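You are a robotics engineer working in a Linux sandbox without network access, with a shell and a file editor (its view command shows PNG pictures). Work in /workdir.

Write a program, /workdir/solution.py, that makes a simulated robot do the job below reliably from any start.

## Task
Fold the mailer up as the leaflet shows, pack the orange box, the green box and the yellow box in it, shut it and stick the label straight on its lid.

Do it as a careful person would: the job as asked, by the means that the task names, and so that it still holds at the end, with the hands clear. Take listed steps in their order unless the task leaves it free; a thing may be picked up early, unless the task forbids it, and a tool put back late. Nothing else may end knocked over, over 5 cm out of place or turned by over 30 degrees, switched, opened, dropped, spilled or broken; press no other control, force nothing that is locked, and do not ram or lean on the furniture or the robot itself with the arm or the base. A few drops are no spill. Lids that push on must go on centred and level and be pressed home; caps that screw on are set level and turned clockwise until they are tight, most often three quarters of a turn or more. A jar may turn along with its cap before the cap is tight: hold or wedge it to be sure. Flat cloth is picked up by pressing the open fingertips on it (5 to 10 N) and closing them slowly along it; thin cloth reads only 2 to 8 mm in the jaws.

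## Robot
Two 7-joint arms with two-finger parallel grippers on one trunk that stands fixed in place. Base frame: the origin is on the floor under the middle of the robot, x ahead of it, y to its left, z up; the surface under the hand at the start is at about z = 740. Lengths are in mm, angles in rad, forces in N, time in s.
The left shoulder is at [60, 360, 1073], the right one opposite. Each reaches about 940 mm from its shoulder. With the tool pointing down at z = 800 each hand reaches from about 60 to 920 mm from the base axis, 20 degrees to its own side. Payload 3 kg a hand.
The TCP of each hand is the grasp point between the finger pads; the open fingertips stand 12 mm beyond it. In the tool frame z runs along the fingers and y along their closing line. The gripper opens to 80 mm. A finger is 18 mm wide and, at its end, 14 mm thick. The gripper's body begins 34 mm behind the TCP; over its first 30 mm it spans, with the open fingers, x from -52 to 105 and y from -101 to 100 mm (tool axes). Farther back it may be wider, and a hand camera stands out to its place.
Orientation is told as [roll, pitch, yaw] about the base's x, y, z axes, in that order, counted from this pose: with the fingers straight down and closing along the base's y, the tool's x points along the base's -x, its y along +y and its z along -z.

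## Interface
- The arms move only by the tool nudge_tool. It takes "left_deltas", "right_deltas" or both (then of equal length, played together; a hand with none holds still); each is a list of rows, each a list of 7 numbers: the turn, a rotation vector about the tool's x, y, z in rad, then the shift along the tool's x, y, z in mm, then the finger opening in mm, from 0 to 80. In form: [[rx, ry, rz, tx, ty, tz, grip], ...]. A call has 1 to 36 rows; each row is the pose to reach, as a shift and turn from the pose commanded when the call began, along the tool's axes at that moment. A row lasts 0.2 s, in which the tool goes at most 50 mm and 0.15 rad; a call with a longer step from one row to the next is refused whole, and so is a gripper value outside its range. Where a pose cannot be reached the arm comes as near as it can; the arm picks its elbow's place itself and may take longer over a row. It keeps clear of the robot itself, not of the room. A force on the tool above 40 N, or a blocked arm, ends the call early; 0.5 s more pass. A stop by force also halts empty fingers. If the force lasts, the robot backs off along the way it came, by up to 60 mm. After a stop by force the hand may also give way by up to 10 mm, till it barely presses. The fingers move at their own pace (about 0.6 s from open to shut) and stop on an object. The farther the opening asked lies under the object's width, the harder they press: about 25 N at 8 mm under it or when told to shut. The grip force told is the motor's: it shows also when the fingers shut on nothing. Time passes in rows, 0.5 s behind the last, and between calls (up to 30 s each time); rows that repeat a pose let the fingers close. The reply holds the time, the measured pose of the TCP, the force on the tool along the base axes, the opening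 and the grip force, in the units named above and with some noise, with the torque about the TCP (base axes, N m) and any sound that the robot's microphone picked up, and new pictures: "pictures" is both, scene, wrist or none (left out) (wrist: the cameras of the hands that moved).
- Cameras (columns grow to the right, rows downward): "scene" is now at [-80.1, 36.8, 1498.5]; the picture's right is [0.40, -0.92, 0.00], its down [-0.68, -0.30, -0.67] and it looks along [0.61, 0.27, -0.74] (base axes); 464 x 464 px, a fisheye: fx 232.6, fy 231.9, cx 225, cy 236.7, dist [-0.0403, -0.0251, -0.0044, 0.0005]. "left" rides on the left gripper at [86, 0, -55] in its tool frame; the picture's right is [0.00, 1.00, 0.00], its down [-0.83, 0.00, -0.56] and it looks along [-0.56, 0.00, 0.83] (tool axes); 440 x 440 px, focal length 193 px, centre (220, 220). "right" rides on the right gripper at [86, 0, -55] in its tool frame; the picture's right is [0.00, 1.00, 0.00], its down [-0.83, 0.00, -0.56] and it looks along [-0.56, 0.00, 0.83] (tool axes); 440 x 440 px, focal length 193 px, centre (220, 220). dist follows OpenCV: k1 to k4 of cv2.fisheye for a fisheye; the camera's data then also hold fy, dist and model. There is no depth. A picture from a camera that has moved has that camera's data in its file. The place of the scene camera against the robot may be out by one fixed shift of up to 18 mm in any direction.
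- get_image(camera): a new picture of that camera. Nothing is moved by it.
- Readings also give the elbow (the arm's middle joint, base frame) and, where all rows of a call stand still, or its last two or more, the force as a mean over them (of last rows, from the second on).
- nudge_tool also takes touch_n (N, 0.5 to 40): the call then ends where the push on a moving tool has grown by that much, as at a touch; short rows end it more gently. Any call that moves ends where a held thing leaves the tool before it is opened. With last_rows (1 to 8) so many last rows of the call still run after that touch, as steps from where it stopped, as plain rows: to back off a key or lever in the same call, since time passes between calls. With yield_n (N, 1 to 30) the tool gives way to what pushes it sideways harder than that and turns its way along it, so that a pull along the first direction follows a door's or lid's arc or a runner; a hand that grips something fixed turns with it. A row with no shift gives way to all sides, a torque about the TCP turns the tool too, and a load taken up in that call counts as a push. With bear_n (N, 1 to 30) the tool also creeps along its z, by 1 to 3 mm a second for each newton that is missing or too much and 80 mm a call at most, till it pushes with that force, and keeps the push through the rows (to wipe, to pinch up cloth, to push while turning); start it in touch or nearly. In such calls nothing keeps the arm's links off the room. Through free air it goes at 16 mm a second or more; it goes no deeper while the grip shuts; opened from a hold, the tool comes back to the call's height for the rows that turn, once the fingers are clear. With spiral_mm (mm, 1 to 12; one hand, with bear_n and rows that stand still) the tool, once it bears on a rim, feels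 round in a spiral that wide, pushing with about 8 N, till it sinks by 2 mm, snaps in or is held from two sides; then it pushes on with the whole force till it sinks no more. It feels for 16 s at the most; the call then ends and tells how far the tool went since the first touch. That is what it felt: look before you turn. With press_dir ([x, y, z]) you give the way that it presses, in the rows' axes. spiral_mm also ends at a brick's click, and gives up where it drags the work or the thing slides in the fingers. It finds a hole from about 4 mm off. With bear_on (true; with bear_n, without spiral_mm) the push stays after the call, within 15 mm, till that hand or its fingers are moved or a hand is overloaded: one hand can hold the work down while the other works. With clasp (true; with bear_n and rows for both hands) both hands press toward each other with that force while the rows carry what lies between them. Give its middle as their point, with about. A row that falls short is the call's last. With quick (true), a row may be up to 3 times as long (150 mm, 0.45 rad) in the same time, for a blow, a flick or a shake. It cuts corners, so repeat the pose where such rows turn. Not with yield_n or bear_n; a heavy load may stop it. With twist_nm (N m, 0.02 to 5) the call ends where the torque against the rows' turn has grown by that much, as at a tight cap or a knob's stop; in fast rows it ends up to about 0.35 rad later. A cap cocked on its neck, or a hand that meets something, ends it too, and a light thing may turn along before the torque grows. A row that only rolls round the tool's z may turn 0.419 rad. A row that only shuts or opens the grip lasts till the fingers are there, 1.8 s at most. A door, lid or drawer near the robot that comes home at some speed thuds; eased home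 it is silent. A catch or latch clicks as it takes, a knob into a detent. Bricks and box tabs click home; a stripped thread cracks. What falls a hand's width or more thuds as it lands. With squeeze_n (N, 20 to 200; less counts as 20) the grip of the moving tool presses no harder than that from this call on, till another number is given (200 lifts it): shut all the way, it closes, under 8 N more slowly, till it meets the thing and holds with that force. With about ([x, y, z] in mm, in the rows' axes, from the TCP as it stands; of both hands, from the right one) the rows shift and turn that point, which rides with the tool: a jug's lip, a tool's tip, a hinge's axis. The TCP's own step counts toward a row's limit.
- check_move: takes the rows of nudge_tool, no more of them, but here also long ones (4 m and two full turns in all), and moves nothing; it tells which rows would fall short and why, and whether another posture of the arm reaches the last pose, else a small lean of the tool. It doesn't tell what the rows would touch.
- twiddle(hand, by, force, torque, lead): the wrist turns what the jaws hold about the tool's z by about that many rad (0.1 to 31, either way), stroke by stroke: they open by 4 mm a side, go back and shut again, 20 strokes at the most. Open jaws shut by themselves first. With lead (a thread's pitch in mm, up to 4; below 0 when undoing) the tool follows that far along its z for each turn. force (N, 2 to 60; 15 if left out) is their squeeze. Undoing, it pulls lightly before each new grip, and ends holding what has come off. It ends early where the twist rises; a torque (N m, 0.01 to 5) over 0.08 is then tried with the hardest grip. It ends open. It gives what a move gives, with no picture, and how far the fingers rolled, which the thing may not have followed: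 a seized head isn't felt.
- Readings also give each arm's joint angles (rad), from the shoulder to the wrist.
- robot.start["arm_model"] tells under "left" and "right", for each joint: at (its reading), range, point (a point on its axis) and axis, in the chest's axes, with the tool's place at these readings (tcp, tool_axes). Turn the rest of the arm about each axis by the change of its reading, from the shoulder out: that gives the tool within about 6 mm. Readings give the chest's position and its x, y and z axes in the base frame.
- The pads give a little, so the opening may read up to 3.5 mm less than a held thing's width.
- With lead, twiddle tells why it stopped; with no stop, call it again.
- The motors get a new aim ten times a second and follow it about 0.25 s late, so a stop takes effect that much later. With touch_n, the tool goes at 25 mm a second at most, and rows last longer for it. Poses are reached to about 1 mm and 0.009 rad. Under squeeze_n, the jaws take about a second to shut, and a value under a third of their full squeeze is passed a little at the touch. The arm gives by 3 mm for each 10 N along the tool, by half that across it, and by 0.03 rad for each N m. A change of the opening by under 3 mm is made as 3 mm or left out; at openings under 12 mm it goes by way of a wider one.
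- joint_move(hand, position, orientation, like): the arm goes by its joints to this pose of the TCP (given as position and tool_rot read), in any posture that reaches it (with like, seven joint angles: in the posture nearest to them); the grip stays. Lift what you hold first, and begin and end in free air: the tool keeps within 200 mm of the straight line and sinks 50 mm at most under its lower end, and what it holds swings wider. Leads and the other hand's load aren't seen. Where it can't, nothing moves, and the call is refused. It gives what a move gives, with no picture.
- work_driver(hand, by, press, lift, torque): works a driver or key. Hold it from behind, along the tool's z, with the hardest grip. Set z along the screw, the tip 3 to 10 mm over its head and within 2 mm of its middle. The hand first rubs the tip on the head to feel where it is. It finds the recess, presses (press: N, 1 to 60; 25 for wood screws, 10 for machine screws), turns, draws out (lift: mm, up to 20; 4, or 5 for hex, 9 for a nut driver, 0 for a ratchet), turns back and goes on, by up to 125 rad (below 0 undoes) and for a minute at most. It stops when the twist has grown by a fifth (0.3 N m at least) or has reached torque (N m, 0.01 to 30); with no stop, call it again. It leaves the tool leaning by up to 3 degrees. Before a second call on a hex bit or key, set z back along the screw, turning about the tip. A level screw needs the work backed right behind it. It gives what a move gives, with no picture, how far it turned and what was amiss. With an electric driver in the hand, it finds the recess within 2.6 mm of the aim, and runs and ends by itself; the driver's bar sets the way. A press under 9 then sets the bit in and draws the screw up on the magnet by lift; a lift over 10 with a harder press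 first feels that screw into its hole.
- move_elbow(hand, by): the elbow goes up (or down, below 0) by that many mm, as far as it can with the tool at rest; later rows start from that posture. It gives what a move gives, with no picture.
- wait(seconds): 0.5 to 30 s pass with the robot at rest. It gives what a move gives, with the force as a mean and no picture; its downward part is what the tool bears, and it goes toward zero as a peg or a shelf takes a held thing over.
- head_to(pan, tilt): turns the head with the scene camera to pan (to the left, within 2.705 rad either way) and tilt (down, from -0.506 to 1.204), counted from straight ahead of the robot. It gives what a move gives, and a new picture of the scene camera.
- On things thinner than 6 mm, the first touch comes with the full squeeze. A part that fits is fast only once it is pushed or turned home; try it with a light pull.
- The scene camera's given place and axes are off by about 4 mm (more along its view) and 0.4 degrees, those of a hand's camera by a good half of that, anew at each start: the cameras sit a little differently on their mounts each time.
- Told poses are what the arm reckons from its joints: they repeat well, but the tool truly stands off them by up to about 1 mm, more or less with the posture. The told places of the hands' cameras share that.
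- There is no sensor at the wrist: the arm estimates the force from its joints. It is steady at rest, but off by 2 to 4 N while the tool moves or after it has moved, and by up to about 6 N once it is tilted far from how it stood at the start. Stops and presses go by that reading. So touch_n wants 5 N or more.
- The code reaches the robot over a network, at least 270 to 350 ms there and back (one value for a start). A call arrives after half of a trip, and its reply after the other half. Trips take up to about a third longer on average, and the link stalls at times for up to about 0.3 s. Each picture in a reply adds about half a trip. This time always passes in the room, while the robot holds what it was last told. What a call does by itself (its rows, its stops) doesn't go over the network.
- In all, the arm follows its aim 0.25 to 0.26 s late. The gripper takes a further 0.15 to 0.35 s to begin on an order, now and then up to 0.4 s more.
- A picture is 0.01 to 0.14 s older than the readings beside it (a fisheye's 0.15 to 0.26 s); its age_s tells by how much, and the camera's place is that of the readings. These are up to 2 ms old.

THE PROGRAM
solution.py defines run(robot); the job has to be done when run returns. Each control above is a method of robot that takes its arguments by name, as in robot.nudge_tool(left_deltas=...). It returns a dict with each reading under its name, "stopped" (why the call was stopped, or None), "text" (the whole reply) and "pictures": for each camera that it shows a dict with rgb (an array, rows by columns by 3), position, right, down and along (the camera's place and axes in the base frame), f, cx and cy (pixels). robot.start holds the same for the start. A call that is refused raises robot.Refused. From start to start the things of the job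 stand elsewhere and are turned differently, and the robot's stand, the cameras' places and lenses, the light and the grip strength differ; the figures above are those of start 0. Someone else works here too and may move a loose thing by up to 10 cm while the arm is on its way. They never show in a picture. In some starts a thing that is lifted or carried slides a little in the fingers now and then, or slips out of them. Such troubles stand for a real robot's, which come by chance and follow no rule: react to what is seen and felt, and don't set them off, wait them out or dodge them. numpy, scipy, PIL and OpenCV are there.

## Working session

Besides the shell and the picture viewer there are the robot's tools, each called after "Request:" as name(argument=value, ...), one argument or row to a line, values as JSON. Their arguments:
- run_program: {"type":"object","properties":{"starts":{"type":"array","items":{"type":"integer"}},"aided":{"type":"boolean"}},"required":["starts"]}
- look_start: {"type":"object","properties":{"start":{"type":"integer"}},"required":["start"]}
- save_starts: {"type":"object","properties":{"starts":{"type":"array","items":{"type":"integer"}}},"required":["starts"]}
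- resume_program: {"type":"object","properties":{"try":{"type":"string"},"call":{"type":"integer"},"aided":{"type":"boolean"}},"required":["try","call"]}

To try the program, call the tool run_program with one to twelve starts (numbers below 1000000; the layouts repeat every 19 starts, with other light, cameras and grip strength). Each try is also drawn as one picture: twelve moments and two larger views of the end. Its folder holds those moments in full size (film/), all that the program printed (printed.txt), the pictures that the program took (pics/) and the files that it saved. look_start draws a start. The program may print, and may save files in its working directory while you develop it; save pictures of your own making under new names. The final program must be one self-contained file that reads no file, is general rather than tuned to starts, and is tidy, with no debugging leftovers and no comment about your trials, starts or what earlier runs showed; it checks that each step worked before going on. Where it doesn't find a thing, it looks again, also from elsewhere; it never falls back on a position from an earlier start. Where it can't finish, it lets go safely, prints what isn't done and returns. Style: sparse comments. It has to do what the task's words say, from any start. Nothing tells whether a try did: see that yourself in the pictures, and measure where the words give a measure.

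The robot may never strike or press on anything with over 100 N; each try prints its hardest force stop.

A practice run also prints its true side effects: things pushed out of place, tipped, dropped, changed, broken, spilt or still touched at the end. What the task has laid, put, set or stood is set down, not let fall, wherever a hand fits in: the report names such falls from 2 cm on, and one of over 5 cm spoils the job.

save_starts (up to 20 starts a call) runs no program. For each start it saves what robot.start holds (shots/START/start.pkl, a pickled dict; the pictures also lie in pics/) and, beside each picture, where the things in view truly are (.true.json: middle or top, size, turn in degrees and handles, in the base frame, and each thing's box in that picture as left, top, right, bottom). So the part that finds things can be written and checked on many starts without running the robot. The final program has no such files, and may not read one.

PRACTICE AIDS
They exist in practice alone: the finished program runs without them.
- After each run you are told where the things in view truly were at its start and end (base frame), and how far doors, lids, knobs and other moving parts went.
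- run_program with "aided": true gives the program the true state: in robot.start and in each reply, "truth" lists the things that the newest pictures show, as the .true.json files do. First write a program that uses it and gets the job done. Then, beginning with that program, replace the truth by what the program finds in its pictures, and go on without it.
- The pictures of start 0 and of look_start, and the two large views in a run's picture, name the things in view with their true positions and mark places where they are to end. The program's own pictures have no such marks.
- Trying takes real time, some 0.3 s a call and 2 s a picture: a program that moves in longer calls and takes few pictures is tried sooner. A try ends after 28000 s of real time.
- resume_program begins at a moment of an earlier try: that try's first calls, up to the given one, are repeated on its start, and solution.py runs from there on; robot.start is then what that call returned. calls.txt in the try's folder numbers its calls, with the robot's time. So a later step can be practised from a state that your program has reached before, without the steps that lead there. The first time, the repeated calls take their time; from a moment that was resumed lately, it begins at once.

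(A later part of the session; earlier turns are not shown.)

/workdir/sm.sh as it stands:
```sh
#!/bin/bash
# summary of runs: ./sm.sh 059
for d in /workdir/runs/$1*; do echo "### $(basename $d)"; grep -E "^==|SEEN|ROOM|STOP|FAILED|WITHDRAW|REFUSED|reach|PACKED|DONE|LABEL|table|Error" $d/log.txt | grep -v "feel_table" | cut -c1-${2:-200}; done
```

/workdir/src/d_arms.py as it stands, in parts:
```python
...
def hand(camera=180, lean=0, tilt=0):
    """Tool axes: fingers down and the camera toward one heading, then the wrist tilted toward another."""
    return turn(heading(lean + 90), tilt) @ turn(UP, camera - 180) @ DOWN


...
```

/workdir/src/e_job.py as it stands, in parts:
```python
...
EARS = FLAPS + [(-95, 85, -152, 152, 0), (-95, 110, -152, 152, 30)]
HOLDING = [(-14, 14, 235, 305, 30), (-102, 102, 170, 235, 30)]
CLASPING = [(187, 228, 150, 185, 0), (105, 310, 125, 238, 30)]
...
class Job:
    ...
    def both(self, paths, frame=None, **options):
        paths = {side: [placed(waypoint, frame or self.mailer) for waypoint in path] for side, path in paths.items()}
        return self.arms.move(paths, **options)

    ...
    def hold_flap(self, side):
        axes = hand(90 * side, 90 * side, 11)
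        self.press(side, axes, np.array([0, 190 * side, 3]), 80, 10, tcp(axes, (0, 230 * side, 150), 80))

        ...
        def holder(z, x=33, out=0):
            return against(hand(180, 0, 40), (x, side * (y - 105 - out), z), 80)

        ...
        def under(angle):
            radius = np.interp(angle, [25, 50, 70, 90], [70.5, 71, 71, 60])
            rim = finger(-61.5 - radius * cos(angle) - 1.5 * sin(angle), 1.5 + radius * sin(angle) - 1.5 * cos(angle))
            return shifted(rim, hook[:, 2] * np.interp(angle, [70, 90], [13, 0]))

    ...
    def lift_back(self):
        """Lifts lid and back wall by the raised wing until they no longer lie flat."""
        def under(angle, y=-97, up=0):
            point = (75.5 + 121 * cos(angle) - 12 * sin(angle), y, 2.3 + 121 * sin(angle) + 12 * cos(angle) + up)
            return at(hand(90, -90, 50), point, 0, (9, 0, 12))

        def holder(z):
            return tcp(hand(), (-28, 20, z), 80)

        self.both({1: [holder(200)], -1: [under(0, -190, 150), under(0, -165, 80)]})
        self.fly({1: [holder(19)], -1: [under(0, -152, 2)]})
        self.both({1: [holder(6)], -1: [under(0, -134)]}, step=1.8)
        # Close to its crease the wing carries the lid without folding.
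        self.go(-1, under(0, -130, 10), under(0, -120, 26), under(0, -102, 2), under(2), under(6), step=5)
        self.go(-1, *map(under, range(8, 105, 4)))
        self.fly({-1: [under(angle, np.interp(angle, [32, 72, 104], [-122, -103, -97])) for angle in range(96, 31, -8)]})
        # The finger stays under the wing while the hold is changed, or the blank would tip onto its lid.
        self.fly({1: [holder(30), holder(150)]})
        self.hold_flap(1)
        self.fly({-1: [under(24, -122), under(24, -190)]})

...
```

Request:
run_program(
  starts=[1,2,3,12],
  aided=true,
)

```text
start 1: the program ran to its end; ended at 436 s after 100 calls; force stops 0; side effects: none; picture: runs/092_start1/film.png
truly, at the start (base frame, mm): mailer middle [483.0, 99.0, 741.0], turned -61.0 degrees; orange box middle [537.0, -299.0, 756.0], turned -84.0 degrees; mailer inside top [486.0, 101.0, 743.0], turned -61.0 degrees; green box middle [621.0, -295.0, 756.0], turned -91.0 degrees; yellow box middle [705.0, -290.0, 756.0], turned -85.0 degrees; label middle [591.0, 443.0, 815.0], turned -96.0 degrees; mailer back wall middle [568.0, 147.0, 741.0], turned to -0.0 degrees (shut 90.0, open 0.0); mailer left back ear middle [507.0, 254.0, 741.0], turned to 0.0 degrees (shut 90.0, open 0.0); mailer lid middle [652.0, 195.0, 741.0], turned to -0.0 degrees (shut 90.0, open 0.0); mailer left lid wing middle [597.0, 294.0, 741.0], turned to 0.0 degrees (shut 90.0, open 0.0); service kit board middle [622.0, -295.0, 744.0], turned -87.0 degrees; mailer left outer wall middle [417.0, 217.0, 741.0], turned to 0.0 degrees (shut 90.0, open 0.0); mailer right back ear middle [627.0, 40.0, 741.0], turned to 0.0 degrees (shut 90.0, open 0.0); mailer right lid wing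 middle [708.0, 95.0, 741.0], turned to 0.0 degrees (shut 90.0, open 0.0); mailer left wall top middle [397.0, 252.0, 741.0], turned to 0.0 degrees (shut 90.0, open 0.0); mailer tuck flap middle [733.0, 240.0, 741.0], turned to -0.0 degrees (shut 90.0, open 0.0)
truly, at the end (base frame, mm): mailer middle [421.0, 82.0, 741.0], turned -95.0 degrees; orange box middle [537.0, -299.0, 756.0], turned -84.0 degrees; mailer inside top [425.0, 82.0, 743.0], turned -95.0 degrees; green box middle [621.0, -295.0, 756.0], turned -91.0 degrees; yellow box middle [705.0, -290.0, 756.0], turned -85.0 degrees; label middle [591.0, 443.0, 815.0], turned -96.0 degrees; mailer right lid wing middle [524.0, -38.0, 865.0], turned to 31.6 degrees (shut 90.0, open 0.0); mailer left lid wing middle [555.0, 185.0, 854.0], turned to -1.3 degrees (shut 90.0, open 0.0); mailer right back ear middle [482.0, -46.0, 775.0], turned to -1.0 degrees (shut 90.0, open 0.0); mailer left back ear middle [503.0, 198.0, 775.0], turned to -1.4 degrees (shut 90.0, open 0.0); mailer left front ear middle [358.0, 208.0, 777.0], turned to -24.9 degrees (shut 90.0, open 0.0); mailer lid middle [544.0, 71.0, 855.0], turned to -27.2 degrees (shut 90.0, open 0.0); mailer tuck flap middle [614.0, 65.0, 915.0], turned to -15.9 degrees (shut 90.0, open 0.0); mailer left inner wall middle [439.0, 295.0, 742.0], turned to 0.7 degrees (shut 90.0, open 0.0); mailer left wall top middle [436.0, 256.0, 742.0], turned to -0.8 degrees (shut 90.0, open 0.0); mailer right inner wall middle [403.0, -131.0, 742.0], turned to -0.0 degrees (shut 90.0, open 0.0)
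truly, parts that move: mailer back wall turns from 90 (shut) to 0 (open) degrees: -0 at the start, -0 to 139 on the way, 137.3 at the end; mailer left back ear turns from 90 (shut) to 0 (open) degrees: 0 at the start, -6.8 to 0 on the way, -1.4 at the end; mailer lid turns from 90 (shut) to 0 (open) degrees: -0 at the start, -52.8 to 1.5 on the way, -27.2 at the end; mailer left lid wing turns from 90 (shut) to 0 (open) degrees: 0 at the start, -1.4 to 0 on the way, -1.3 at the end; mailer left outer wall turns from 90 (shut) to 0 (open) degrees: 0 at the start, -5.6 to 2.2 on the way, 0.1 at the end; mailer right back ear turns from 90 (shut) to 0 (open) degrees: 0 at the start, -6.8 to 0 on the way, -1 at the end; mailer right lid wing turns from 90 (shut) to 0 (open) degrees: 0 at the start, 0 to 61.3 on the way, 31.6 at the end; mailer left wall top turns from 90 (shut) to 0 (open) degrees: 0 at the start, -1 to 1.6 on the way, -0.8 at the end
Stopped in 4 raise the back wall: it does not look as it should

start 2: the program ran to its end; ended at 415 s after 102 calls; force stops 1, the hardest at 40 N; side effects: none; picture: runs/092_start2/film.png
truly, at the start (base frame, mm): mailer middle [455.0, -37.0, 741.0], turned -91.0 degrees; orange box middle [673.0, -384.0, 756.0], turned 88.0 degrees; mailer inside top [459.0, -37.0, 743.0], turned -91.0 degrees; green box middle [590.0, -376.0, 756.0], turned 81.0 degrees; yellow box middle [506.0, -368.0, 756.0], turned 87.0 degrees; label middle [618.0, 248.0, 815.0], turned -61.0 degrees; mailer right inner wall middle [452.0, -251.0, 741.0], turned to 0.0 degrees (shut 90.0, open 0.0); mailer right wall top middle [453.0, -212.0, 741.0], turned to 0.0 degrees (shut 90.0, open 0.0); mailer right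 outer wall middle [453.0, -172.0, 741.0], turned to 0.0 degrees (shut 90.0, open 0.0); service kit board middle [589.0, -376.0, 744.0], turned 85.0 degrees; mailer right back ear middle [550.0, -161.0, 741.0], turned to 0.0 degrees (shut 90.0, open 0.0); mailer left front ear middle [360.0, 87.0, 741.0], turned to -0.0 degrees (shut 90.0, open 0.0); mailer left outer wall middle [457.0, 98.0, 741.0], turned to 0.0 degrees (shut 90.0, open 0.0); mailer right front ear middle [357.0, -159.0, 741.0], turned to 0.0 degrees (shut 90.0, open 0.0); mailer front wall middle [357.0, -36.0, 741.0], turned to 0.0 degrees (shut 90.0, open 0.0); mailer left wall top middle [458.0, 138.0, 741.0], turned to 0.0 degrees (shut 90.0, open 0.0)
truly, at the end (base frame, mm): mailer middle [430.0, 0.0, 742.0], turned -95.0 degrees; mailer inside top [434.0, 0.0, 743.0], turned -95.0 degrees; green box middle [590.0, -376.0, 756.0], turned 81.0 degrees; yellow box middle [506.0, -368.0, 756.0], turned 87.0 degrees; label middle [618.0, 248.0, 815.0], turned -61.0 degrees; mailer right lid wing middle [534.0, -120.0, 865.0], turned to 30.9 degrees (shut 90.0, open 0.0); mailer left lid wing middle [565.0, 103.0, 855.0], turned to -1.2 degrees (shut 90.0, open 0.0); mailer right back ear middle [491.0, -128.0, 775.0], turned to -1.2 degrees (shut 90.0, open 0.0); mailer left back ear middle [514.0, 116.0, 775.0], turned to -1.2 degrees (shut 90.0, open 0.0); mailer tuck flap middle [617.0, -17.0, 923.0], turned to -1.4 degrees (shut 90.0, open 0.0); mailer left front ear middle [370.0, 127.0, 777.0], turned to -19.4 degrees (shut 90.0, open 0.0); mailer lid middle [554.0, -11.0, 855.0], turned to -24.6 degrees (shut 90.0, open 0.0); mailer left inner wall middle [449.0, 214.0, 742.0], turned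 to 0.8 degrees (shut 90.0, open 0.0); mailer left wall top middle [446.0, 175.0, 742.0], turned to -0.9 degrees (shut 90.0, open 0.0); mailer right inner wall middle [411.0, -213.0, 742.0], turned to 0.1 degrees (shut 90.0, open 0.0); mailer right wall top middle [414.0, -174.0, 742.0], turned to 0.0 degrees (shut 90.0, open 0.0)
truly, parts that move: mailer right inner wall turns from 90 (shut) to 0 (open) degrees: 0 at the start, 0 to 0.2 on the way, 0.1 at the end; mailer right wall top turns from 90 (shut) to 0 (open) degrees: 0 at the start, -0.2 to 0 on the way, 0 at the end; mailer right outer wall turns from 90 (shut) to 0 (open) degrees: 0 at the start, -1.4 to 1.7 on the way, -1.3 at the end; mailer right back ear turns from 90 (shut) to 0 (open) degrees: 0 at the start, -2.5 to 1.4 on the way, -1.2 at the end; mailer left front ear turns from 90 (shut) to 0 (open) degrees: -0 at the start, -41 to -0 on the way, -19.4 at the end; mailer left outer wall turns from 90 (shut) to 0 (open) degrees: 0 at the start, -6.2 to 1.5 on the way, 0.1 at the end; mailer right front ear turns from 90 (shut) to 0 (open) degrees: 0 at the start, -41 to 0 on the way, -19.4 at the end; mailer front wall turns from 90 (shut) to 0 (open) degrees: 0 at the start, 0 to 151.6 on the way, 89.4 at the end
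Stopped in 4 raise the back wall: it does not look as it should

start 3: the program ran to its end; ended at 437 s after 102 calls; force stops 0; side effects: none; picture: runs/092_start3/film.png
truly, at the start (base frame, mm): mailer middle [415.0, 44.0, 741.0], turned -103.0 degrees; orange box middle [535.0, -328.0, 756.0], turned 80.0 degrees; mailer inside top [419.0, 43.0, 743.0], turned -103.0 degrees; green box middle [453.0, -309.0, 756.0], turned 73.0 degrees; yellow box middle [371.0, -290.0, 756.0], turned 79.0 degrees; label middle [548.0, 419.0, 815.0], turned -97.0 degrees; service kit board middle [452.0, -309.0, 744.0], turned 77.0 degrees; mailer right lid wing middle [579.0, -111.0, 741.0], turned to 0.0 degrees (shut 90.0, open 0.0); mailer right inner wall middle [367.0, -165.0, 741.0], turned to 0.0 degrees (shut 90.0, open 0.0); mailer left back ear middle [537.0, 142.0, 741.0], turned to 0.0 degrees (shut 90.0, open 0.0); mailer right back ear middle [482.0, -97.0, 741.0], turned to 0.0 degrees (shut 90.0, open 0.0); mailer left lid wing middle [631.0, 112.0, 741.0], turned to 0.0 degrees (shut 90.0, open 0.0); mailer right wall top middle [376.0, -127.0, 741.0], turned to 0.0 degrees (shut 90.0, open 0.0); mailer left outer wall middle [446.0, 175.0, 741.0], turned to 0.0 degrees (shut 90.0, open 0.0); mailer left wall top middle [455.0, 214.0, 741.0], turned to 0.0 degrees (shut 90.0, open 0.0); mailer back wall middle [511.0, 22.0, 741.0], turned to -0.0 degrees (shut 90.0, open 0.0)
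truly, at the end (base frame, mm): mailer middle [446.0, 91.0, 742.0], turned -94.0 degrees; orange box middle [535.0, -328.0, 756.0], turned 80.0 degrees; mailer inside top [450.0, 91.0, 743.0], turned -94.0 degrees; green box middle [453.0, -309.0, 756.0], turned 73.0 degrees; yellow box middle [371.0, -290.0, 756.0], turned 79.0 degrees; label middle [548.0, 419.0, 815.0], turned -97.0 degrees; mailer right lid wing middle [547.0, -27.0, 866.0], turned to 28.8 degrees (shut 90.0, open 0.0); mailer left lid wing middle [574.0, 197.0, 858.0], turned to -0.9 degrees (shut 90.0, open 0.0); mailer right back ear middle [509.0, -36.0, 775.0], turned to -0.9 degrees (shut 90.0, open 0.0); mailer left back ear middle [526.0, 209.0, 775.0], turned to -0.9 degrees (shut 90.0, open 0.0); mailer tuck flap middle [628.0, 78.0, 926.0], turned to -7.3 degrees (shut 90.0, open 0.0); mailer lid middle [565.0, 83.0, 858.0], turned to -23.9 degrees (shut 90.0, open 0.0); mailer left front ear middle [381.0, 216.0, 777.0], turned to -27.1 degrees (shut 90.0, open 0.0); mailer left inner wall middle [461.0, 305.0, 742.0], turned to 0.7 degrees (shut 90.0, open 0.0); mailer left wall top middle [459.0, 266.0, 742.0], turned to -0.8 degrees (shut 90.0, open 0.0); mailer right inner wall middle [431.0, -122.0, 742.0], turned to -0.0 degrees (shut 90.0, open 0.0)
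truly, parts that move: mailer right lid wing turns from 90 (shut) to 0 (open) degrees: 0 at the start, 0 to 57.5 on the way, 28.8 at the end; mailer right inner wall turns from 90 (shut) to 0 (open) degrees: 0 at the start, 0 to 0 on the way, -0 at the end; mailer left back ear turns from 90 (shut) to 0 (open) degrees: 0 at the start, -5.7 to 0.3 on the way, -0.9 at the end; mailer right back ear turns from 90 (shut) to 0 (open) degrees: 0 at the start, -5.7 to 0 on the way, -0.9 at the end; mailer left lid wing turns from 90 (shut) to 0 (open) degrees: 0 at the start, -1.2 to 0.2 on the way, -0.9 at the end; mailer right wall top turns from 90 (shut) to 0 (open) degrees: 0 at the start, 0 to 0 on the way, 0 at the end; mailer left outer wall turns from 90 (shut) to 0 (open) degrees: 0 at the start, -5.2 to 2.2 on the way, 0.1 at the end; mailer left wall top turns from 90 (shut) to 0 (open) degrees: 0 at the start, -1 to 1.6 on the way, -0.8 at the end
Stopped in 4 raise the back wall: it does not look as it should

start 12: the program ran to its end; ended at 1167 s after 330 calls; force stops 0; side effects: none; picture: runs/092_start12/film.png
truly, at the start (base frame, mm): mailer middle [383.0, -130.0, 741.0], turned -106.0 degrees; orange box middle [579.0, -443.0, 756.0], turned 115.0 degrees; mailer inside top [387.0, -131.0, 743.0], turned -106.0 degrees; green box middle [501.0, -474.0, 756.0], turned 108.0 degrees; yellow box middle [423.0, -505.0, 756.0], turned 114.0 degrees; label middle [508.0, 277.0, 815.0], turned -85.0 degrees; mailer left back ear middle [510.0, -39.0, 741.0], turned to 0.0 degrees (shut 90.0, open 0.0); mailer left outer wall middle [421.0, 0.0, 741.0], turned to 0.0 degrees (shut 90.0, open 0.0); mailer back wall middle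 [477.0, -157.0, 741.0], turned to -0.0 degrees (shut 90.0, open 0.0); mailer left wall top middle [432.0, 38.0, 741.0], turned to 0.0 degrees (shut 90.0, open 0.0); mailer left lid wing middle [602.0, -75.0, 741.0], turned to 0.0 degrees (shut 90.0, open 0.0); mailer left inner wall middle [444.0, 76.0, 741.0], turned to 0.0 degrees (shut 90.0, open 0.0); mailer right inner wall middle [323.0, -335.0, 741.0], turned to 0.0 degrees (shut 90.0, open 0.0); mailer lid middle [570.0, -185.0, 741.0], turned to -0.0 degrees (shut 90.0, open 0.0); mailer right wall top middle [334.0, -297.0, 741.0], turned to 0.0 degrees (shut 90.0, open 0.0); mailer left front ear middle [325.0, 15.0, 741.0], turned to -0.0 degrees (shut 90.0, open 0.0)
truly, at the end (base frame, mm): label middle [431.0, -130.0, 814.0], turned -87.0 degrees; label feeder middle [534.0, 280.0, 777.0], turned -85.0 degrees; service kit board middle [500.0, -476.0, 744.0], turned 112.0 degrees; mailer left wall top middle [427.0, -36.0, 815.0], turned to 89.0 degrees (shut 90.0, open 0.0); mailer right wall top middle [436.0, -226.0, 815.0], turned to 85.1 degrees (shut 90.0, open 0.0); mailer left outer wall middle [426.0, -33.0, 778.0], turned to 89.6 degrees (shut 90.0, open 0.0); mailer right outer wall middle [436.0, -230.0, 778.0], turned to 89.6 degrees (shut 90.0, open 0.0); mailer left lid wing middle [429.0, -44.0, 785.0], turned to 89.7 degrees (shut 90.0, open 0.0); mailer left inner wall middle [427.0, -40.0, 779.0], turned to 90.5 degrees (shut 90.0, open 0.0); mailer right inner wall middle [436.0, -222.0, 779.0], turned to 94.3 degrees (shut 90.0, open 0.0); mailer lid middle [432.0, -131.0, 812.0], turned to 91.5 degrees (shut 90.0, open 0.0); mailer back wall middle [492.0, -128.0, 778.0],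 turned to 90.7 degrees (shut 90.0, open 0.0); mailer front wall middle [369.0, -134.0, 778.0], turned to 89.4 degrees (shut 90.0, open 0.0)
truly, parts that move: mailer left back ear turns from 90 (shut) to 0 (open) degrees: 0 at the start, -18.6 to 142.7 on the way, 90 at the end; mailer left outer wall turns from 90 (shut) to 0 (open) degrees: 0 at the start, -0.7 to 90.4 on the way, 89.6 at the end; mailer back wall turns from 90 (shut) to 0 (open) degrees: -0 at the start, -0 to 144.2 on the way, 90.7 at the end; mailer left wall top turns from 90 (shut) to 0 (open) degrees: 0 at the start, -0.9 to 92.4 on the way, 89 at the end; mailer left lid wing turns from 90 (shut) to 0 (open) degrees: 0 at the start, 0 to 154.6 on the way, 89.7 at the end; mailer left inner wall turns from 90 (shut) to 0 (open) degrees: 0 at the start, 0 to 129.7 on the way, 90.5 at the end; mailer right inner wall turns from 90 (shut) to 0 (open) degrees: 0 at the start, 0 to 134.6 on the way, 94.3 at the end; mailer lid turns from 90 (shut) to 0 (open) degrees: -0 at the start, -3.4 to 91.5 on the way, 91.5 at the end
done
```

```bash
cd /workdir && for s in 1 2 3; do awk '/^== 4/{f=1} f' runs/092_start$s/log.txt | cut -c1-190 | head -32; echo; done
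```

```text
== 4 raise the back wall call 28
   ROOM back now 13 best (435.7,80.0,0.0) 13
29 t=118 lift_back:960  l[27] e=-0.7,0.5,0.4 w=79.9 r[27] e=-0.1,-1.5,-0.6 w=0.0 
30 t=120 lift_back:961  l[5] e=-1.2,0.0,0.7 w=79.9 r[5] e=-0.6,-1.6,-0.2 w=0.0 
31 t=123 lift_back:962  l[11] e=-0.2,0.3,8.9 w=79.9 lF=-7,5,26 r[11] e=-0.2,0.1,0.4 w=0.0 
32 t=127 lift_back:964  lF=-6,4,25 r[17] e=0.6,-1.3,-0.9 w=0.0 
33 t=133 lift_back:965  lF=-5,5,25 r[25] e=1.9,-0.5,1.4 w=0.0 
34 t=136 lift_back:966  lF=-6,4,26 r[9] e=0.7,0.6,-0.5 w=0.0 
35 t=138 lift_back:968  l[4] e=-0.1,0.5,-0.7 w=79.9 
36 t=142 press:719  l[17] e=-0.1,0.2,0.4 w=79.9 
37 t=144 press:720  l[8] e=-0.2,-0.2,6.8 w=79.9 lF=-5,-0,19 
38 t=146 press:722  l[2] e=-0.2,-0.2,9.1 w=79.9 lF=-7,-0,28 
39 t=148 lift_back:970  lF=-6,-1,27 r[3] e=0.0,0.1,0.4 w=0.0 
40 t=149 raise_back:979  lF=-7,-0,28 r[3] e=-0.1,0.5,0.9 w=0.0 
41 t=157 raise_back:980  lF=-4,3,26 r[36] e=3.3,-1.6,0.3 w=0.0 rF=6,-4,6 
42 t=158 raise_back:980  lF=-3,3,27 r[2] e=3.8,-1.1,1.4 w=0.0 rF=8,-4,7 
43 t=179 raise_back:981  lF=-4,3,26 rF=7,-4,6 
44 t=183 raise_back:982  lF=-5,4,26 r[15] e=-0.1,0.1,-0.9 w=0.0 
45 t=186 let_go:740  l[5] e=0.5,-0.5,0.0 w=79.9 
46 t=193 overview:775  l[28] e=0.1,1.2,-0.2 w=79.9 r[28] e=1.5,-1.0,0.2 w=79.9 
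   SEEN (434.9,80.6,-4.5) true (435.0,79.0,-4.0) tilt 0 ov=0.96 F=91/? B=72/? lid=-24/-23 lFE=-25/-25 rFE=-27/? rBE=-3/-1 rW=31/32 cpu 1.2
   ROOM back now 0 best (435.7,80.0,0.0) 13
47 t=200 drag:876  l[9] e=0.4,0.5,0.6 w=36.4 r[9] e=-0.9,-0.1,0.9 w=79.9 
48 t=204 drag:877  l[10] e=-1.1,-1.7,1.0 w=2.7 g=43 
49 t=206 drag:878  l[4] e=-1.0,-1.8,0.7 w=2.7 g=43 lF=-1,1,4 
50 t=208 drag:881  l[3] e=-1.2,-1.7,0.7 w=13.7 
51 t=211 drag:882  l[10] e=-0.8,-1.3,0.2 w=29.7 
52 t=213 drag:883  l[8] e=-1.2,-1.7,0.8 w=29.7 
53 t=216 overview:775  l[7] e=0.1,0.7,-0.7 w=79.6 r[7] e=0.9,-0.1,-0.7 w=79.9 
   SEEN (434.3,78.5,-0.1) true (434.0,78.0,0.0) tilt 0 ov=0.96 F=91/? B=67/? lid=-24/? lFE=-25/-25 rFE=-27/-25 rBE=-3/-1 rW=31/32 cpu 0.5
   ROOM back now 12 best (435.7,80.0,0.0) 13
54 t=224 raise_back:977  r[24] e=-0.3,0.7,0.8 w=0.0 

== 4 raise the back wall call 35
   ROOM back now -18 best (446.2,0.0,0.0) 13
36 t=130 drag:876  l[9] e=-0.8,-0.8,1.7 w=35.6 r[9] e=0.1,-0.3,-0.2 w=79.9 
37 t=133 drag:877  l[10] e=0.1,0.0,-0.2 w=2.9 g=23 
38 t=136 drag:878  l[12] e=0.4,-0.6,-0.5 w=2.9 g=23 
39 t=138 drag:881  l[3] e=0.5,-0.1,-0.5 w=13.7 
40 t=141 drag:882  l[10] e=0.1,0.2,-0.8 w=29.5 
41 t=144 drag:883  l[8] e=-0.5,0.1,-0.5 w=29.5 
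42 t=146 overview:775  l[7] e=1.4,-0.2,0.2 w=79.6 r[7] e=1.0,0.7,-1.0 w=79.9 
   SEEN (447.0,-0.2,0.2) true (447.0,-1.0,0.0) tilt 0 ov=0.96 F=91/? lFE=-20/-20 rFE=-21/-20 rW=28/? cpu 0.3
   ROOM back now 13 best (446.2,0.0,0.0) 13
43 t=155 lift_back:960  l[27] e=-0.5,-0.1,-0.5 w=79.6 r[27] e=0.6,-0.6,0.3 w=0.0 
44 t=156 lift_back:961  l[5] e=-0.7,-0.1,-0.2 w=79.6 r[5] e=0.8,-0.1,0.3 w=0.0 
45 t=160 lift_back:962  l[11] e=0.4,-0.4,9.5 w=79.6 r[11] e=-0.4,-0.9,0.3 w=0.0 STOP stopped in row 11 (left hand): the force on the tool passed its limit at 40 N (the reading
   WITHDRAW stopped in row 11 (left hand): the force on the tool passed  attempt:1325 raise_back:975 lift_back:962 both:694 move:559
46 t=163 withdraw:759  l[13] e=-0.3,0.3,-0.3 w=79.6 
47 t=166 withdraw:759  r[13] e=-0.2,0.1,-0.0 w=0.0 
48 t=173 overview:775  l[29] e=-0.0,-0.0,-1.0 w=79.6 r[29] e=-0.4,0.1,-0.1 w=79.9 
   SEEN (448.0,-0.4,0.1) true (448.0,-1.0,0.0) tilt 0 ov=0.96 F=91/? lFE=-20/-20 rFE=-22/-20 rW=28/? cpu 1.8
   ROOM back now 12 best (446.2,0.0,0.0) 13
49 t=183 lift_back:960  l[27] e=-0.6,0.3,-0.4 w=79.6 r[27] e=0.0,0.5,0.4 w=0.0 
50 t=185 lift_back:961  l[5] e=0.4,0.6,-0.2 w=79.6 r[5] e=0.3,0.5,0.2 w=0.0 
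51 t=188 lift_back:962  l[10] e=0.9,0.0,9.1 w=79.6 lF=-6,8,21 r[10] e=0.5,-0.8,0.7 w=0.0 
52 t=192 lift_back:964  lF=-5,7,21 r[17] e=0.2,-1.7,-0.0 w=0.0 
53 t=198 lift_back:965  lF=-4,7,21 r[25] e=0.8,-1.2,1.5 w=0.0 
54 t=200 lift_back:966  lF=-5,6,22 r[9] e=-0.4,-0.6,0.1 w=0.0 
55 t=202 lift_back:968  l[4] e=-0.3,-0.3,-0.2 w=79.6 
56 t=206 press:719  l[17] e=-0.8,0.2,-0.1 w=79.6 
57 t=208 press:720  l[7] e=0.2,1.0,6.9 w=79.6 lF=-7,3,19 
58 t=209 press:722  l[2] e=0.2,1.0,9.0 w=79.6 lF=-8,3,26 
59 t=212 lift_back:970  lF=-8,2,26 r[3] e=0.5,0.1,-0.8 w=0.0 
60 t=213 raise_back:979  lF=-8,2,26 r[3] e=0.4,0.1,0.2 w=0.0 

== 4 raise the back wall call 37
   ROOM back now 16 best (455.1,90.0,0.0) 18
38 t=144 lift_back:960  l[27] e=-0.4,-0.0,0.7 w=79.9 r[27] e=-0.1,-0.7,-1.1 w=0.0 rF=-1,0,-5 
39 t=146 lift_back:961  l[5] e=-0.5,-0.0,1.4 w=79.9 r[5] e=-0.7,-1.0,-0.3 w=0.0 rF=-2,-0,-6 
40 t=149 lift_back:962  l[11] e=-0.5,-0.3,9.1 w=79.9 lF=-7,4,29 r[11] e=-0.3,0.8,-0.4 w=0.0 rF=-1,-1,-4 
41 t=153 lift_back:964  lF=-7,5,29 r[17] e=0.5,-1.2,-1.1 w=0.0 rF=-1,-1,-5 
42 t=159 lift_back:965  lF=-5,5,29 r[25] e=1.7,-0.4,1.6 w=0.0 
43 t=162 lift_back:966  lF=-6,4,29 r[9] e=0.5,0.2,-0.4 w=0.0 
44 t=163 lift_back:968  l[4] e=0.1,-0.2,-1.1 w=79.9 
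45 t=167 press:719  l[17] e=-1.7,-0.0,0.6 w=79.9 
46 t=170 press:720  l[8] e=-0.6,0.3,6.6 w=79.9 lF=-8,-2,22 
47 t=171 press:722  l[1] e=-0.6,0.3,7.8 w=79.9 lF=-9,-2,25 
48 t=172 lift_back:970  lF=-9,-1,25 r[3] e=-0.8,0.6,0.2 w=0.0 rF=-3,2,-4 
49 t=174 raise_back:979  lF=-9,-2,26 r[3] e=0.9,-1.0,0.8 w=0.0 
50 t=182 raise_back:980  lF=-3,3,22 r[36] e=2.5,-1.4,0.8 w=0.0 rF=4,0,-1 
51 t=183 raise_back:980  lF=-2,2,23 r[2] e=2.7,-0.4,1.8 w=0.0 rF=7,-2,0 
52 t=204 raise_back:981  lF=-2,2,23 rF=6,-1,-2 
53 t=209 raise_back:982  lF=-2,1,22 r[15] e=-0.5,0.5,-1.5 w=0.0 rF=-1,1,-7 
54 t=211 let_go:740  l[5] e=0.9,-0.1,0.2 w=79.9 rF=1,3,-6 
55 t=218 overview:775  l[28] e=-0.0,-0.4,-0.3 w=79.9 r[28] e=1.1,-0.1,0.0 w=79.9 
   SEEN (438.0,90.1,-5.6) true (438.0,90.0,-6.0) tilt 0 ov=0.96 F=91/? B=73/? lid=-23/-22 lFE=-28/-27 rFE=-27/? rW=28/29 cpu 1.8
   ROOM back now 7 best (455.1,90.0,0.0) 18
56 t=225 drag:876  l[9] e=-0.4,-0.6,0.7 w=36.4 r[9] e=-1.1,0.6,0.4 w=79.9 
57 t=228 drag:877  l[10] e=-0.2,0.1,0.2 w=2.7 g=43 
58 t=230 drag:878  l[4] e=-0.0,0.7,0.4 w=2.7 g=43 
59 t=232 drag:881  l[3] e=0.0,0.8,-0.8 w=13.7 
60 t=235 drag:882  l[10] e=-0.3,0.8,-0.4 w=29.7 
61 t=237 drag:883  l[8] e=-0.7,0.7,-0.1 w=29.7 
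62 t=240 overview:775  l[7] e=0.8,0.3,-0.2 w=79.9 r[7] e=-0.7,0.6,0.8 w=79.9 
   SEEN (455.1,89.8,-0.3) true (455.0,90.0,0.0) tilt 0 ov=0.96 F=91/? B=69/? lid=-23/? lFE=-27/-27 rFE=-27/-27 rW=28/29 cpu 0.3
   ROOM back now 17 best (455.1,90.0,0.0) 18
63 t=248 raise_back:977  r[24] e=0.4,-0.8,0.6 w=0.0 rF=-1,-1,-6 
```

View /workdir/runs/092_start3/film.png

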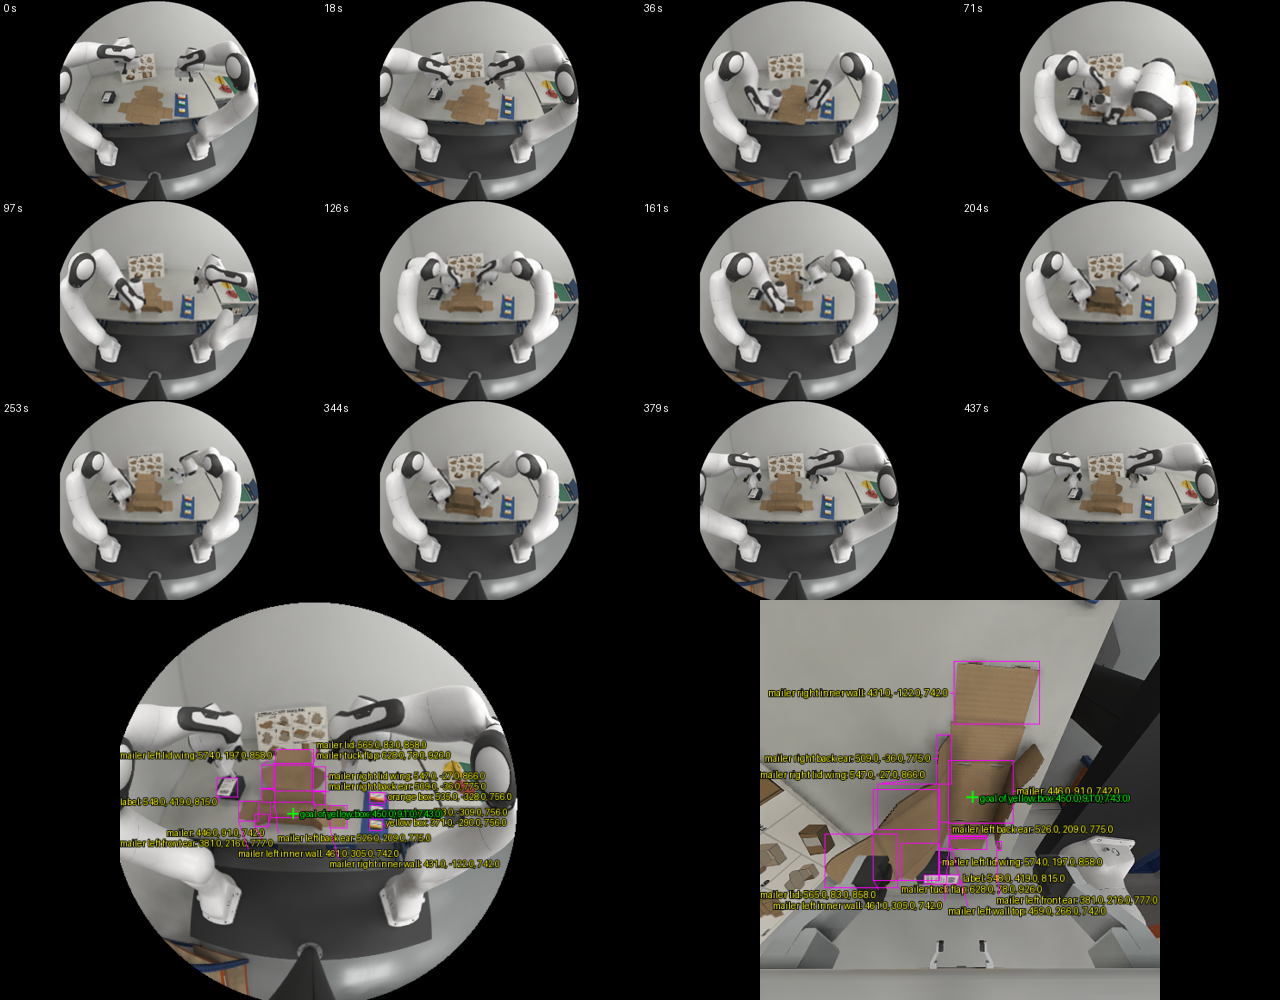

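```bash
cd /workdir && python3 - <<'E'
p='src/e_job.py'; s=open(p).read()
s=s.replace("""        axes = hand(90 * side, 90 * side, 11)
""","""        # The left hand leans clear of the lid's wing, the right one keeps its camera above the boxes.
        axes = hand(90 * side, 90 * side, 20 if side > 0 else 11)
""")
s=s.replace("self.both({1: [holder(6)], -1: [under(0, -134)]}, step=1.8)","self.both({1: [holder(7.5)], -1: [under(0, -134)]}, step=1.6)")
s=s.replace("HOLDING = [(-14, 14, 235, 305, 30), (-102, 102, 170, 235, 30)]","HOLDING = [(-14, 14, 240, 312, 30), (-102, 102, 170, 240, 30)]")
open(p,'w').write(s)
E
python3 build.py; ./sm.sh 092_start12 170 | grep -v "^==\|ROOM" | tail -32
```

```text
   SEEN (440.9,-143.4,0.4) true (441.0,-144.0,0.0) tilt 0 ov=0.97 F=78/? B=62/? lFE=91/85 lBE=89/84 rFE=92/90 rBE=91/88 rW=29/29 cpu 0.7
   SEEN (441.3,-144.8,0.4) true (441.0,-145.0,0.0) tilt 0 ov=0.96 F=93/? B=87/? lid=-3/-0 lFE=91/85 lBE=89/84 rFE=92/90 rBE=91/88 rW=27/29 cpu 0.5
   SEEN (428.6,-131.6,0.4) true (428.0,-133.0,0.0) tilt 0 ov=0.96 F=91/? B=83/? lFE=91/85 lBE=89/84 rFE=92/90 rBE=91/88 rW=27/29 cpu 0.3
141 t=498 crease_wall:1078  l[14] e=0.4,13.6,-1.0 w=2.3 g=32 rF=-2,-4,24  left hand out of reach, approached as far as the arm can: row 13 (row 13: the arm would meet the
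   WITHDRAW a pose is out of reach attempt:1325 <lambda>:1369 fold_wall:1048 crease_wall:1078 go:697 both:694 move:559
142 t=500 withdraw:759  l[13] e=0.6,48.6,-81.8 w=16.4 rF=-2,-4,24  left hand out of reach, approached as far as the arm can: row 4 (row 4: the arm would meet the other ar
   SEEN (432.4,-160.4,1.3) true (432.0,-160.0,1.0) tilt 0 ov=0.94 F=90/? B=83/? lid=-3/-0 lFE=90/? lBE=91/? lO=-9/? lT=-19/0 lI=102/36 rFE=92/89 rBE=91/88 rW=26/29 cpu 1.
   SEEN (430.6,-133.4,0.3) true (430.0,-133.0,0.0) tilt 0 ov=0.93 F=91/? B=82/? lFE=90/84 lBE=91/84 lO=-7/? lT=-20/0 lI=101/36 rFE=92/89 rBE=91/88 rW=26/29 cpu 0.5
157 t=549 crease_wall:1078  l[14] e=0.2,12.2,-0.4 w=2.6 g=32 rF=-3,2,28  left hand out of reach, approached as far as the arm can: row 13 (row 13: the arm would meet the 
   WITHDRAW a pose is out of reach attempt:1325 <lambda>:1369 fold_wall:1048 crease_wall:1078 go:697 both:694 move:559
158 t=551 withdraw:759  l[13] e=0.1,49.5,-82.8 w=16.9 rF=-3,1,28  left hand out of reach, approached as far as the arm can: row 4 (row 4: the arm would meet the other arm
   SEEN (433.4,-159.9,1.4) true (433.0,-160.0,1.0) tilt 0 ov=0.96 F=90/? B=82/? lFE=90/? lBE=89/? lO=25/? lT=-34/1 lI=72/36 rFE=92/89 rBE=91/87 rW=29/29 cpu 1.4
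   SEEN (429.4,-132.5,1.0) true (429.0,-133.0,1.0) tilt 0 ov=0.96 F=91/? B=81/? lFE=90/85 lBE=89/84 lO=27/? lT=-36/1 lI=70/36 rFE=92/89 rBE=91/87 rW=26/29 cpu 0.3
   SEEN (429.6,-124.6,1.1) true (429.0,-125.0,1.0) tilt 0 ov=0.95 F=90/? B=92/? lFE=84/90 lBE=84/? lO=91/90 lT=77/92 lI=111/87 rFE=92/89 rBE=91/87 rW=31/35 cpu 0.9
   SEEN (431.9,-127.7,2.2) true (431.0,-127.0,2.0) tilt 0 ov=0.95 F=90/? B=90/? lFE=84/90 lBE=83/? lO=92/90 lT=77/92 lI=111/87 rFE=92/89 rBE=92/87 rW=-3/-3 cpu 0.4
214 t=753 roll_wall:1099  r[3] e=0.3,0.7,1.1 w=24.7 STOP stopped in row 3 (right hand): the held thing left the tool; the commanded pose is now the
   SEEN (432.0,-133.6,2.3) true (431.0,-133.0,2.0) tilt 0 ov=0.94 F=91/? B=89/? lFE=84/? lBE=83/? lO=91/90 lT=77/91 lI=112/89 rFE=86/? rBE=85/? rW=-2/-3 rO=92/90 rT=69/85
   SEEN (432.3,-133.9,2.2) true (431.0,-133.0,2.0) tilt 0 ov=0.91 F=91/? B=89/? lFE=85/? lBE=84/? lO=91/90 lT=76/91 lI=112/89 rFE=86/? rBE=85/? rW=-2/-3 rO=92/90 rT=68/85
   PACKED orange True (array([  6., -46.,  11.]), -3.0, 0)
   SEEN (432.0,-133.6,2.3) true (431.0,-133.0,2.0) tilt 0 ov=0.87 F=91/? B=89/? lFE=85/? lBE=83/? lO=91/90 lT=76/91 lI=112/89 rFE=86/? rBE=85/? rW=-2/-3 rO=92/90 rT=67/85
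   PACKED green True (array([ 2., 48., 11.]), 3.0, 0)
   SEEN (432.1,-133.7,2.3) true (431.0,-133.0,2.0) tilt 0 ov=0.86 F=91/? B=89/? lFE=85/? lBE=83/? lO=91/90 lT=76/91 lI=113/89 rFE=86/? rBE=85/? rW=-2/-3 rO=92/90 rT=66/85
   PACKED yellow True (array([-2.,  1., 11.]), 1.0, 0)
   SEEN (432.1,-132.5,2.3) true (432.0,-132.0,2.0) tilt 0 ov=0.86 F=91/? B=88/? tuck=47/50 lFE=85/? lBE=83/90 lO=92/90 lT=75/91 lI=113/? rFE=86/? rBE=84/? rW=-3/-3 rO=92/
   SEEN (432.2,-131.2,2.2) true (432.0,-131.0,2.0) tilt 0 ov=0.87 F=91/? B=89/? tuck=47/49 lFE=85/? lBE=83/? lO=92/90 lT=75/91 lI=113/88 rFE=86/? rBE=84/? rW=94/91 rO=92/
   SEEN (432.6,-132.1,1.9) true (432.0,-132.0,2.0) tilt 0 ov=0.88 F=91/? B=90/? tuck=47/49 lFE=85/? lBE=83/? lW=87/90 lO=91/90 lT=74/90 lI=114/89 rFE=86/? rBE=85/? rW=94/
   SEEN (430.2,-131.7,3.4) true None tilt None ov=0.95 F=90/89 B=91/91 lid=86/91 tuck=85/? lFE=85/? lBE=84/? lW=87/90 lO=92/90 lT=74/89 lI=114/90 rFE=86/? rBE=85/? rW=94/
   LABEL (507.9,277.4,5.1) true ([508.0, 277.0, 815.0], -85.0, 0)
   LABEL (507.8,277.5,5.2) true ([508.0, 277.0, 815.0], -85.0, 0)
   SEEN (432.1,-131.2,2.9) true None tilt None ov=0.70 F=90/89 B=91/91 lid=86/92 tuck=83/? lFE=85/? lBE=85/? lW=87/90 lO=91/90 lT=74/89 lI=114/90 rFE=86/? rBE=85/? rW=94/
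   LABEL (431.8,-126.1,0.7) true ([431.0, -130.0, 814.0], -87.0, 2)
DONE
```

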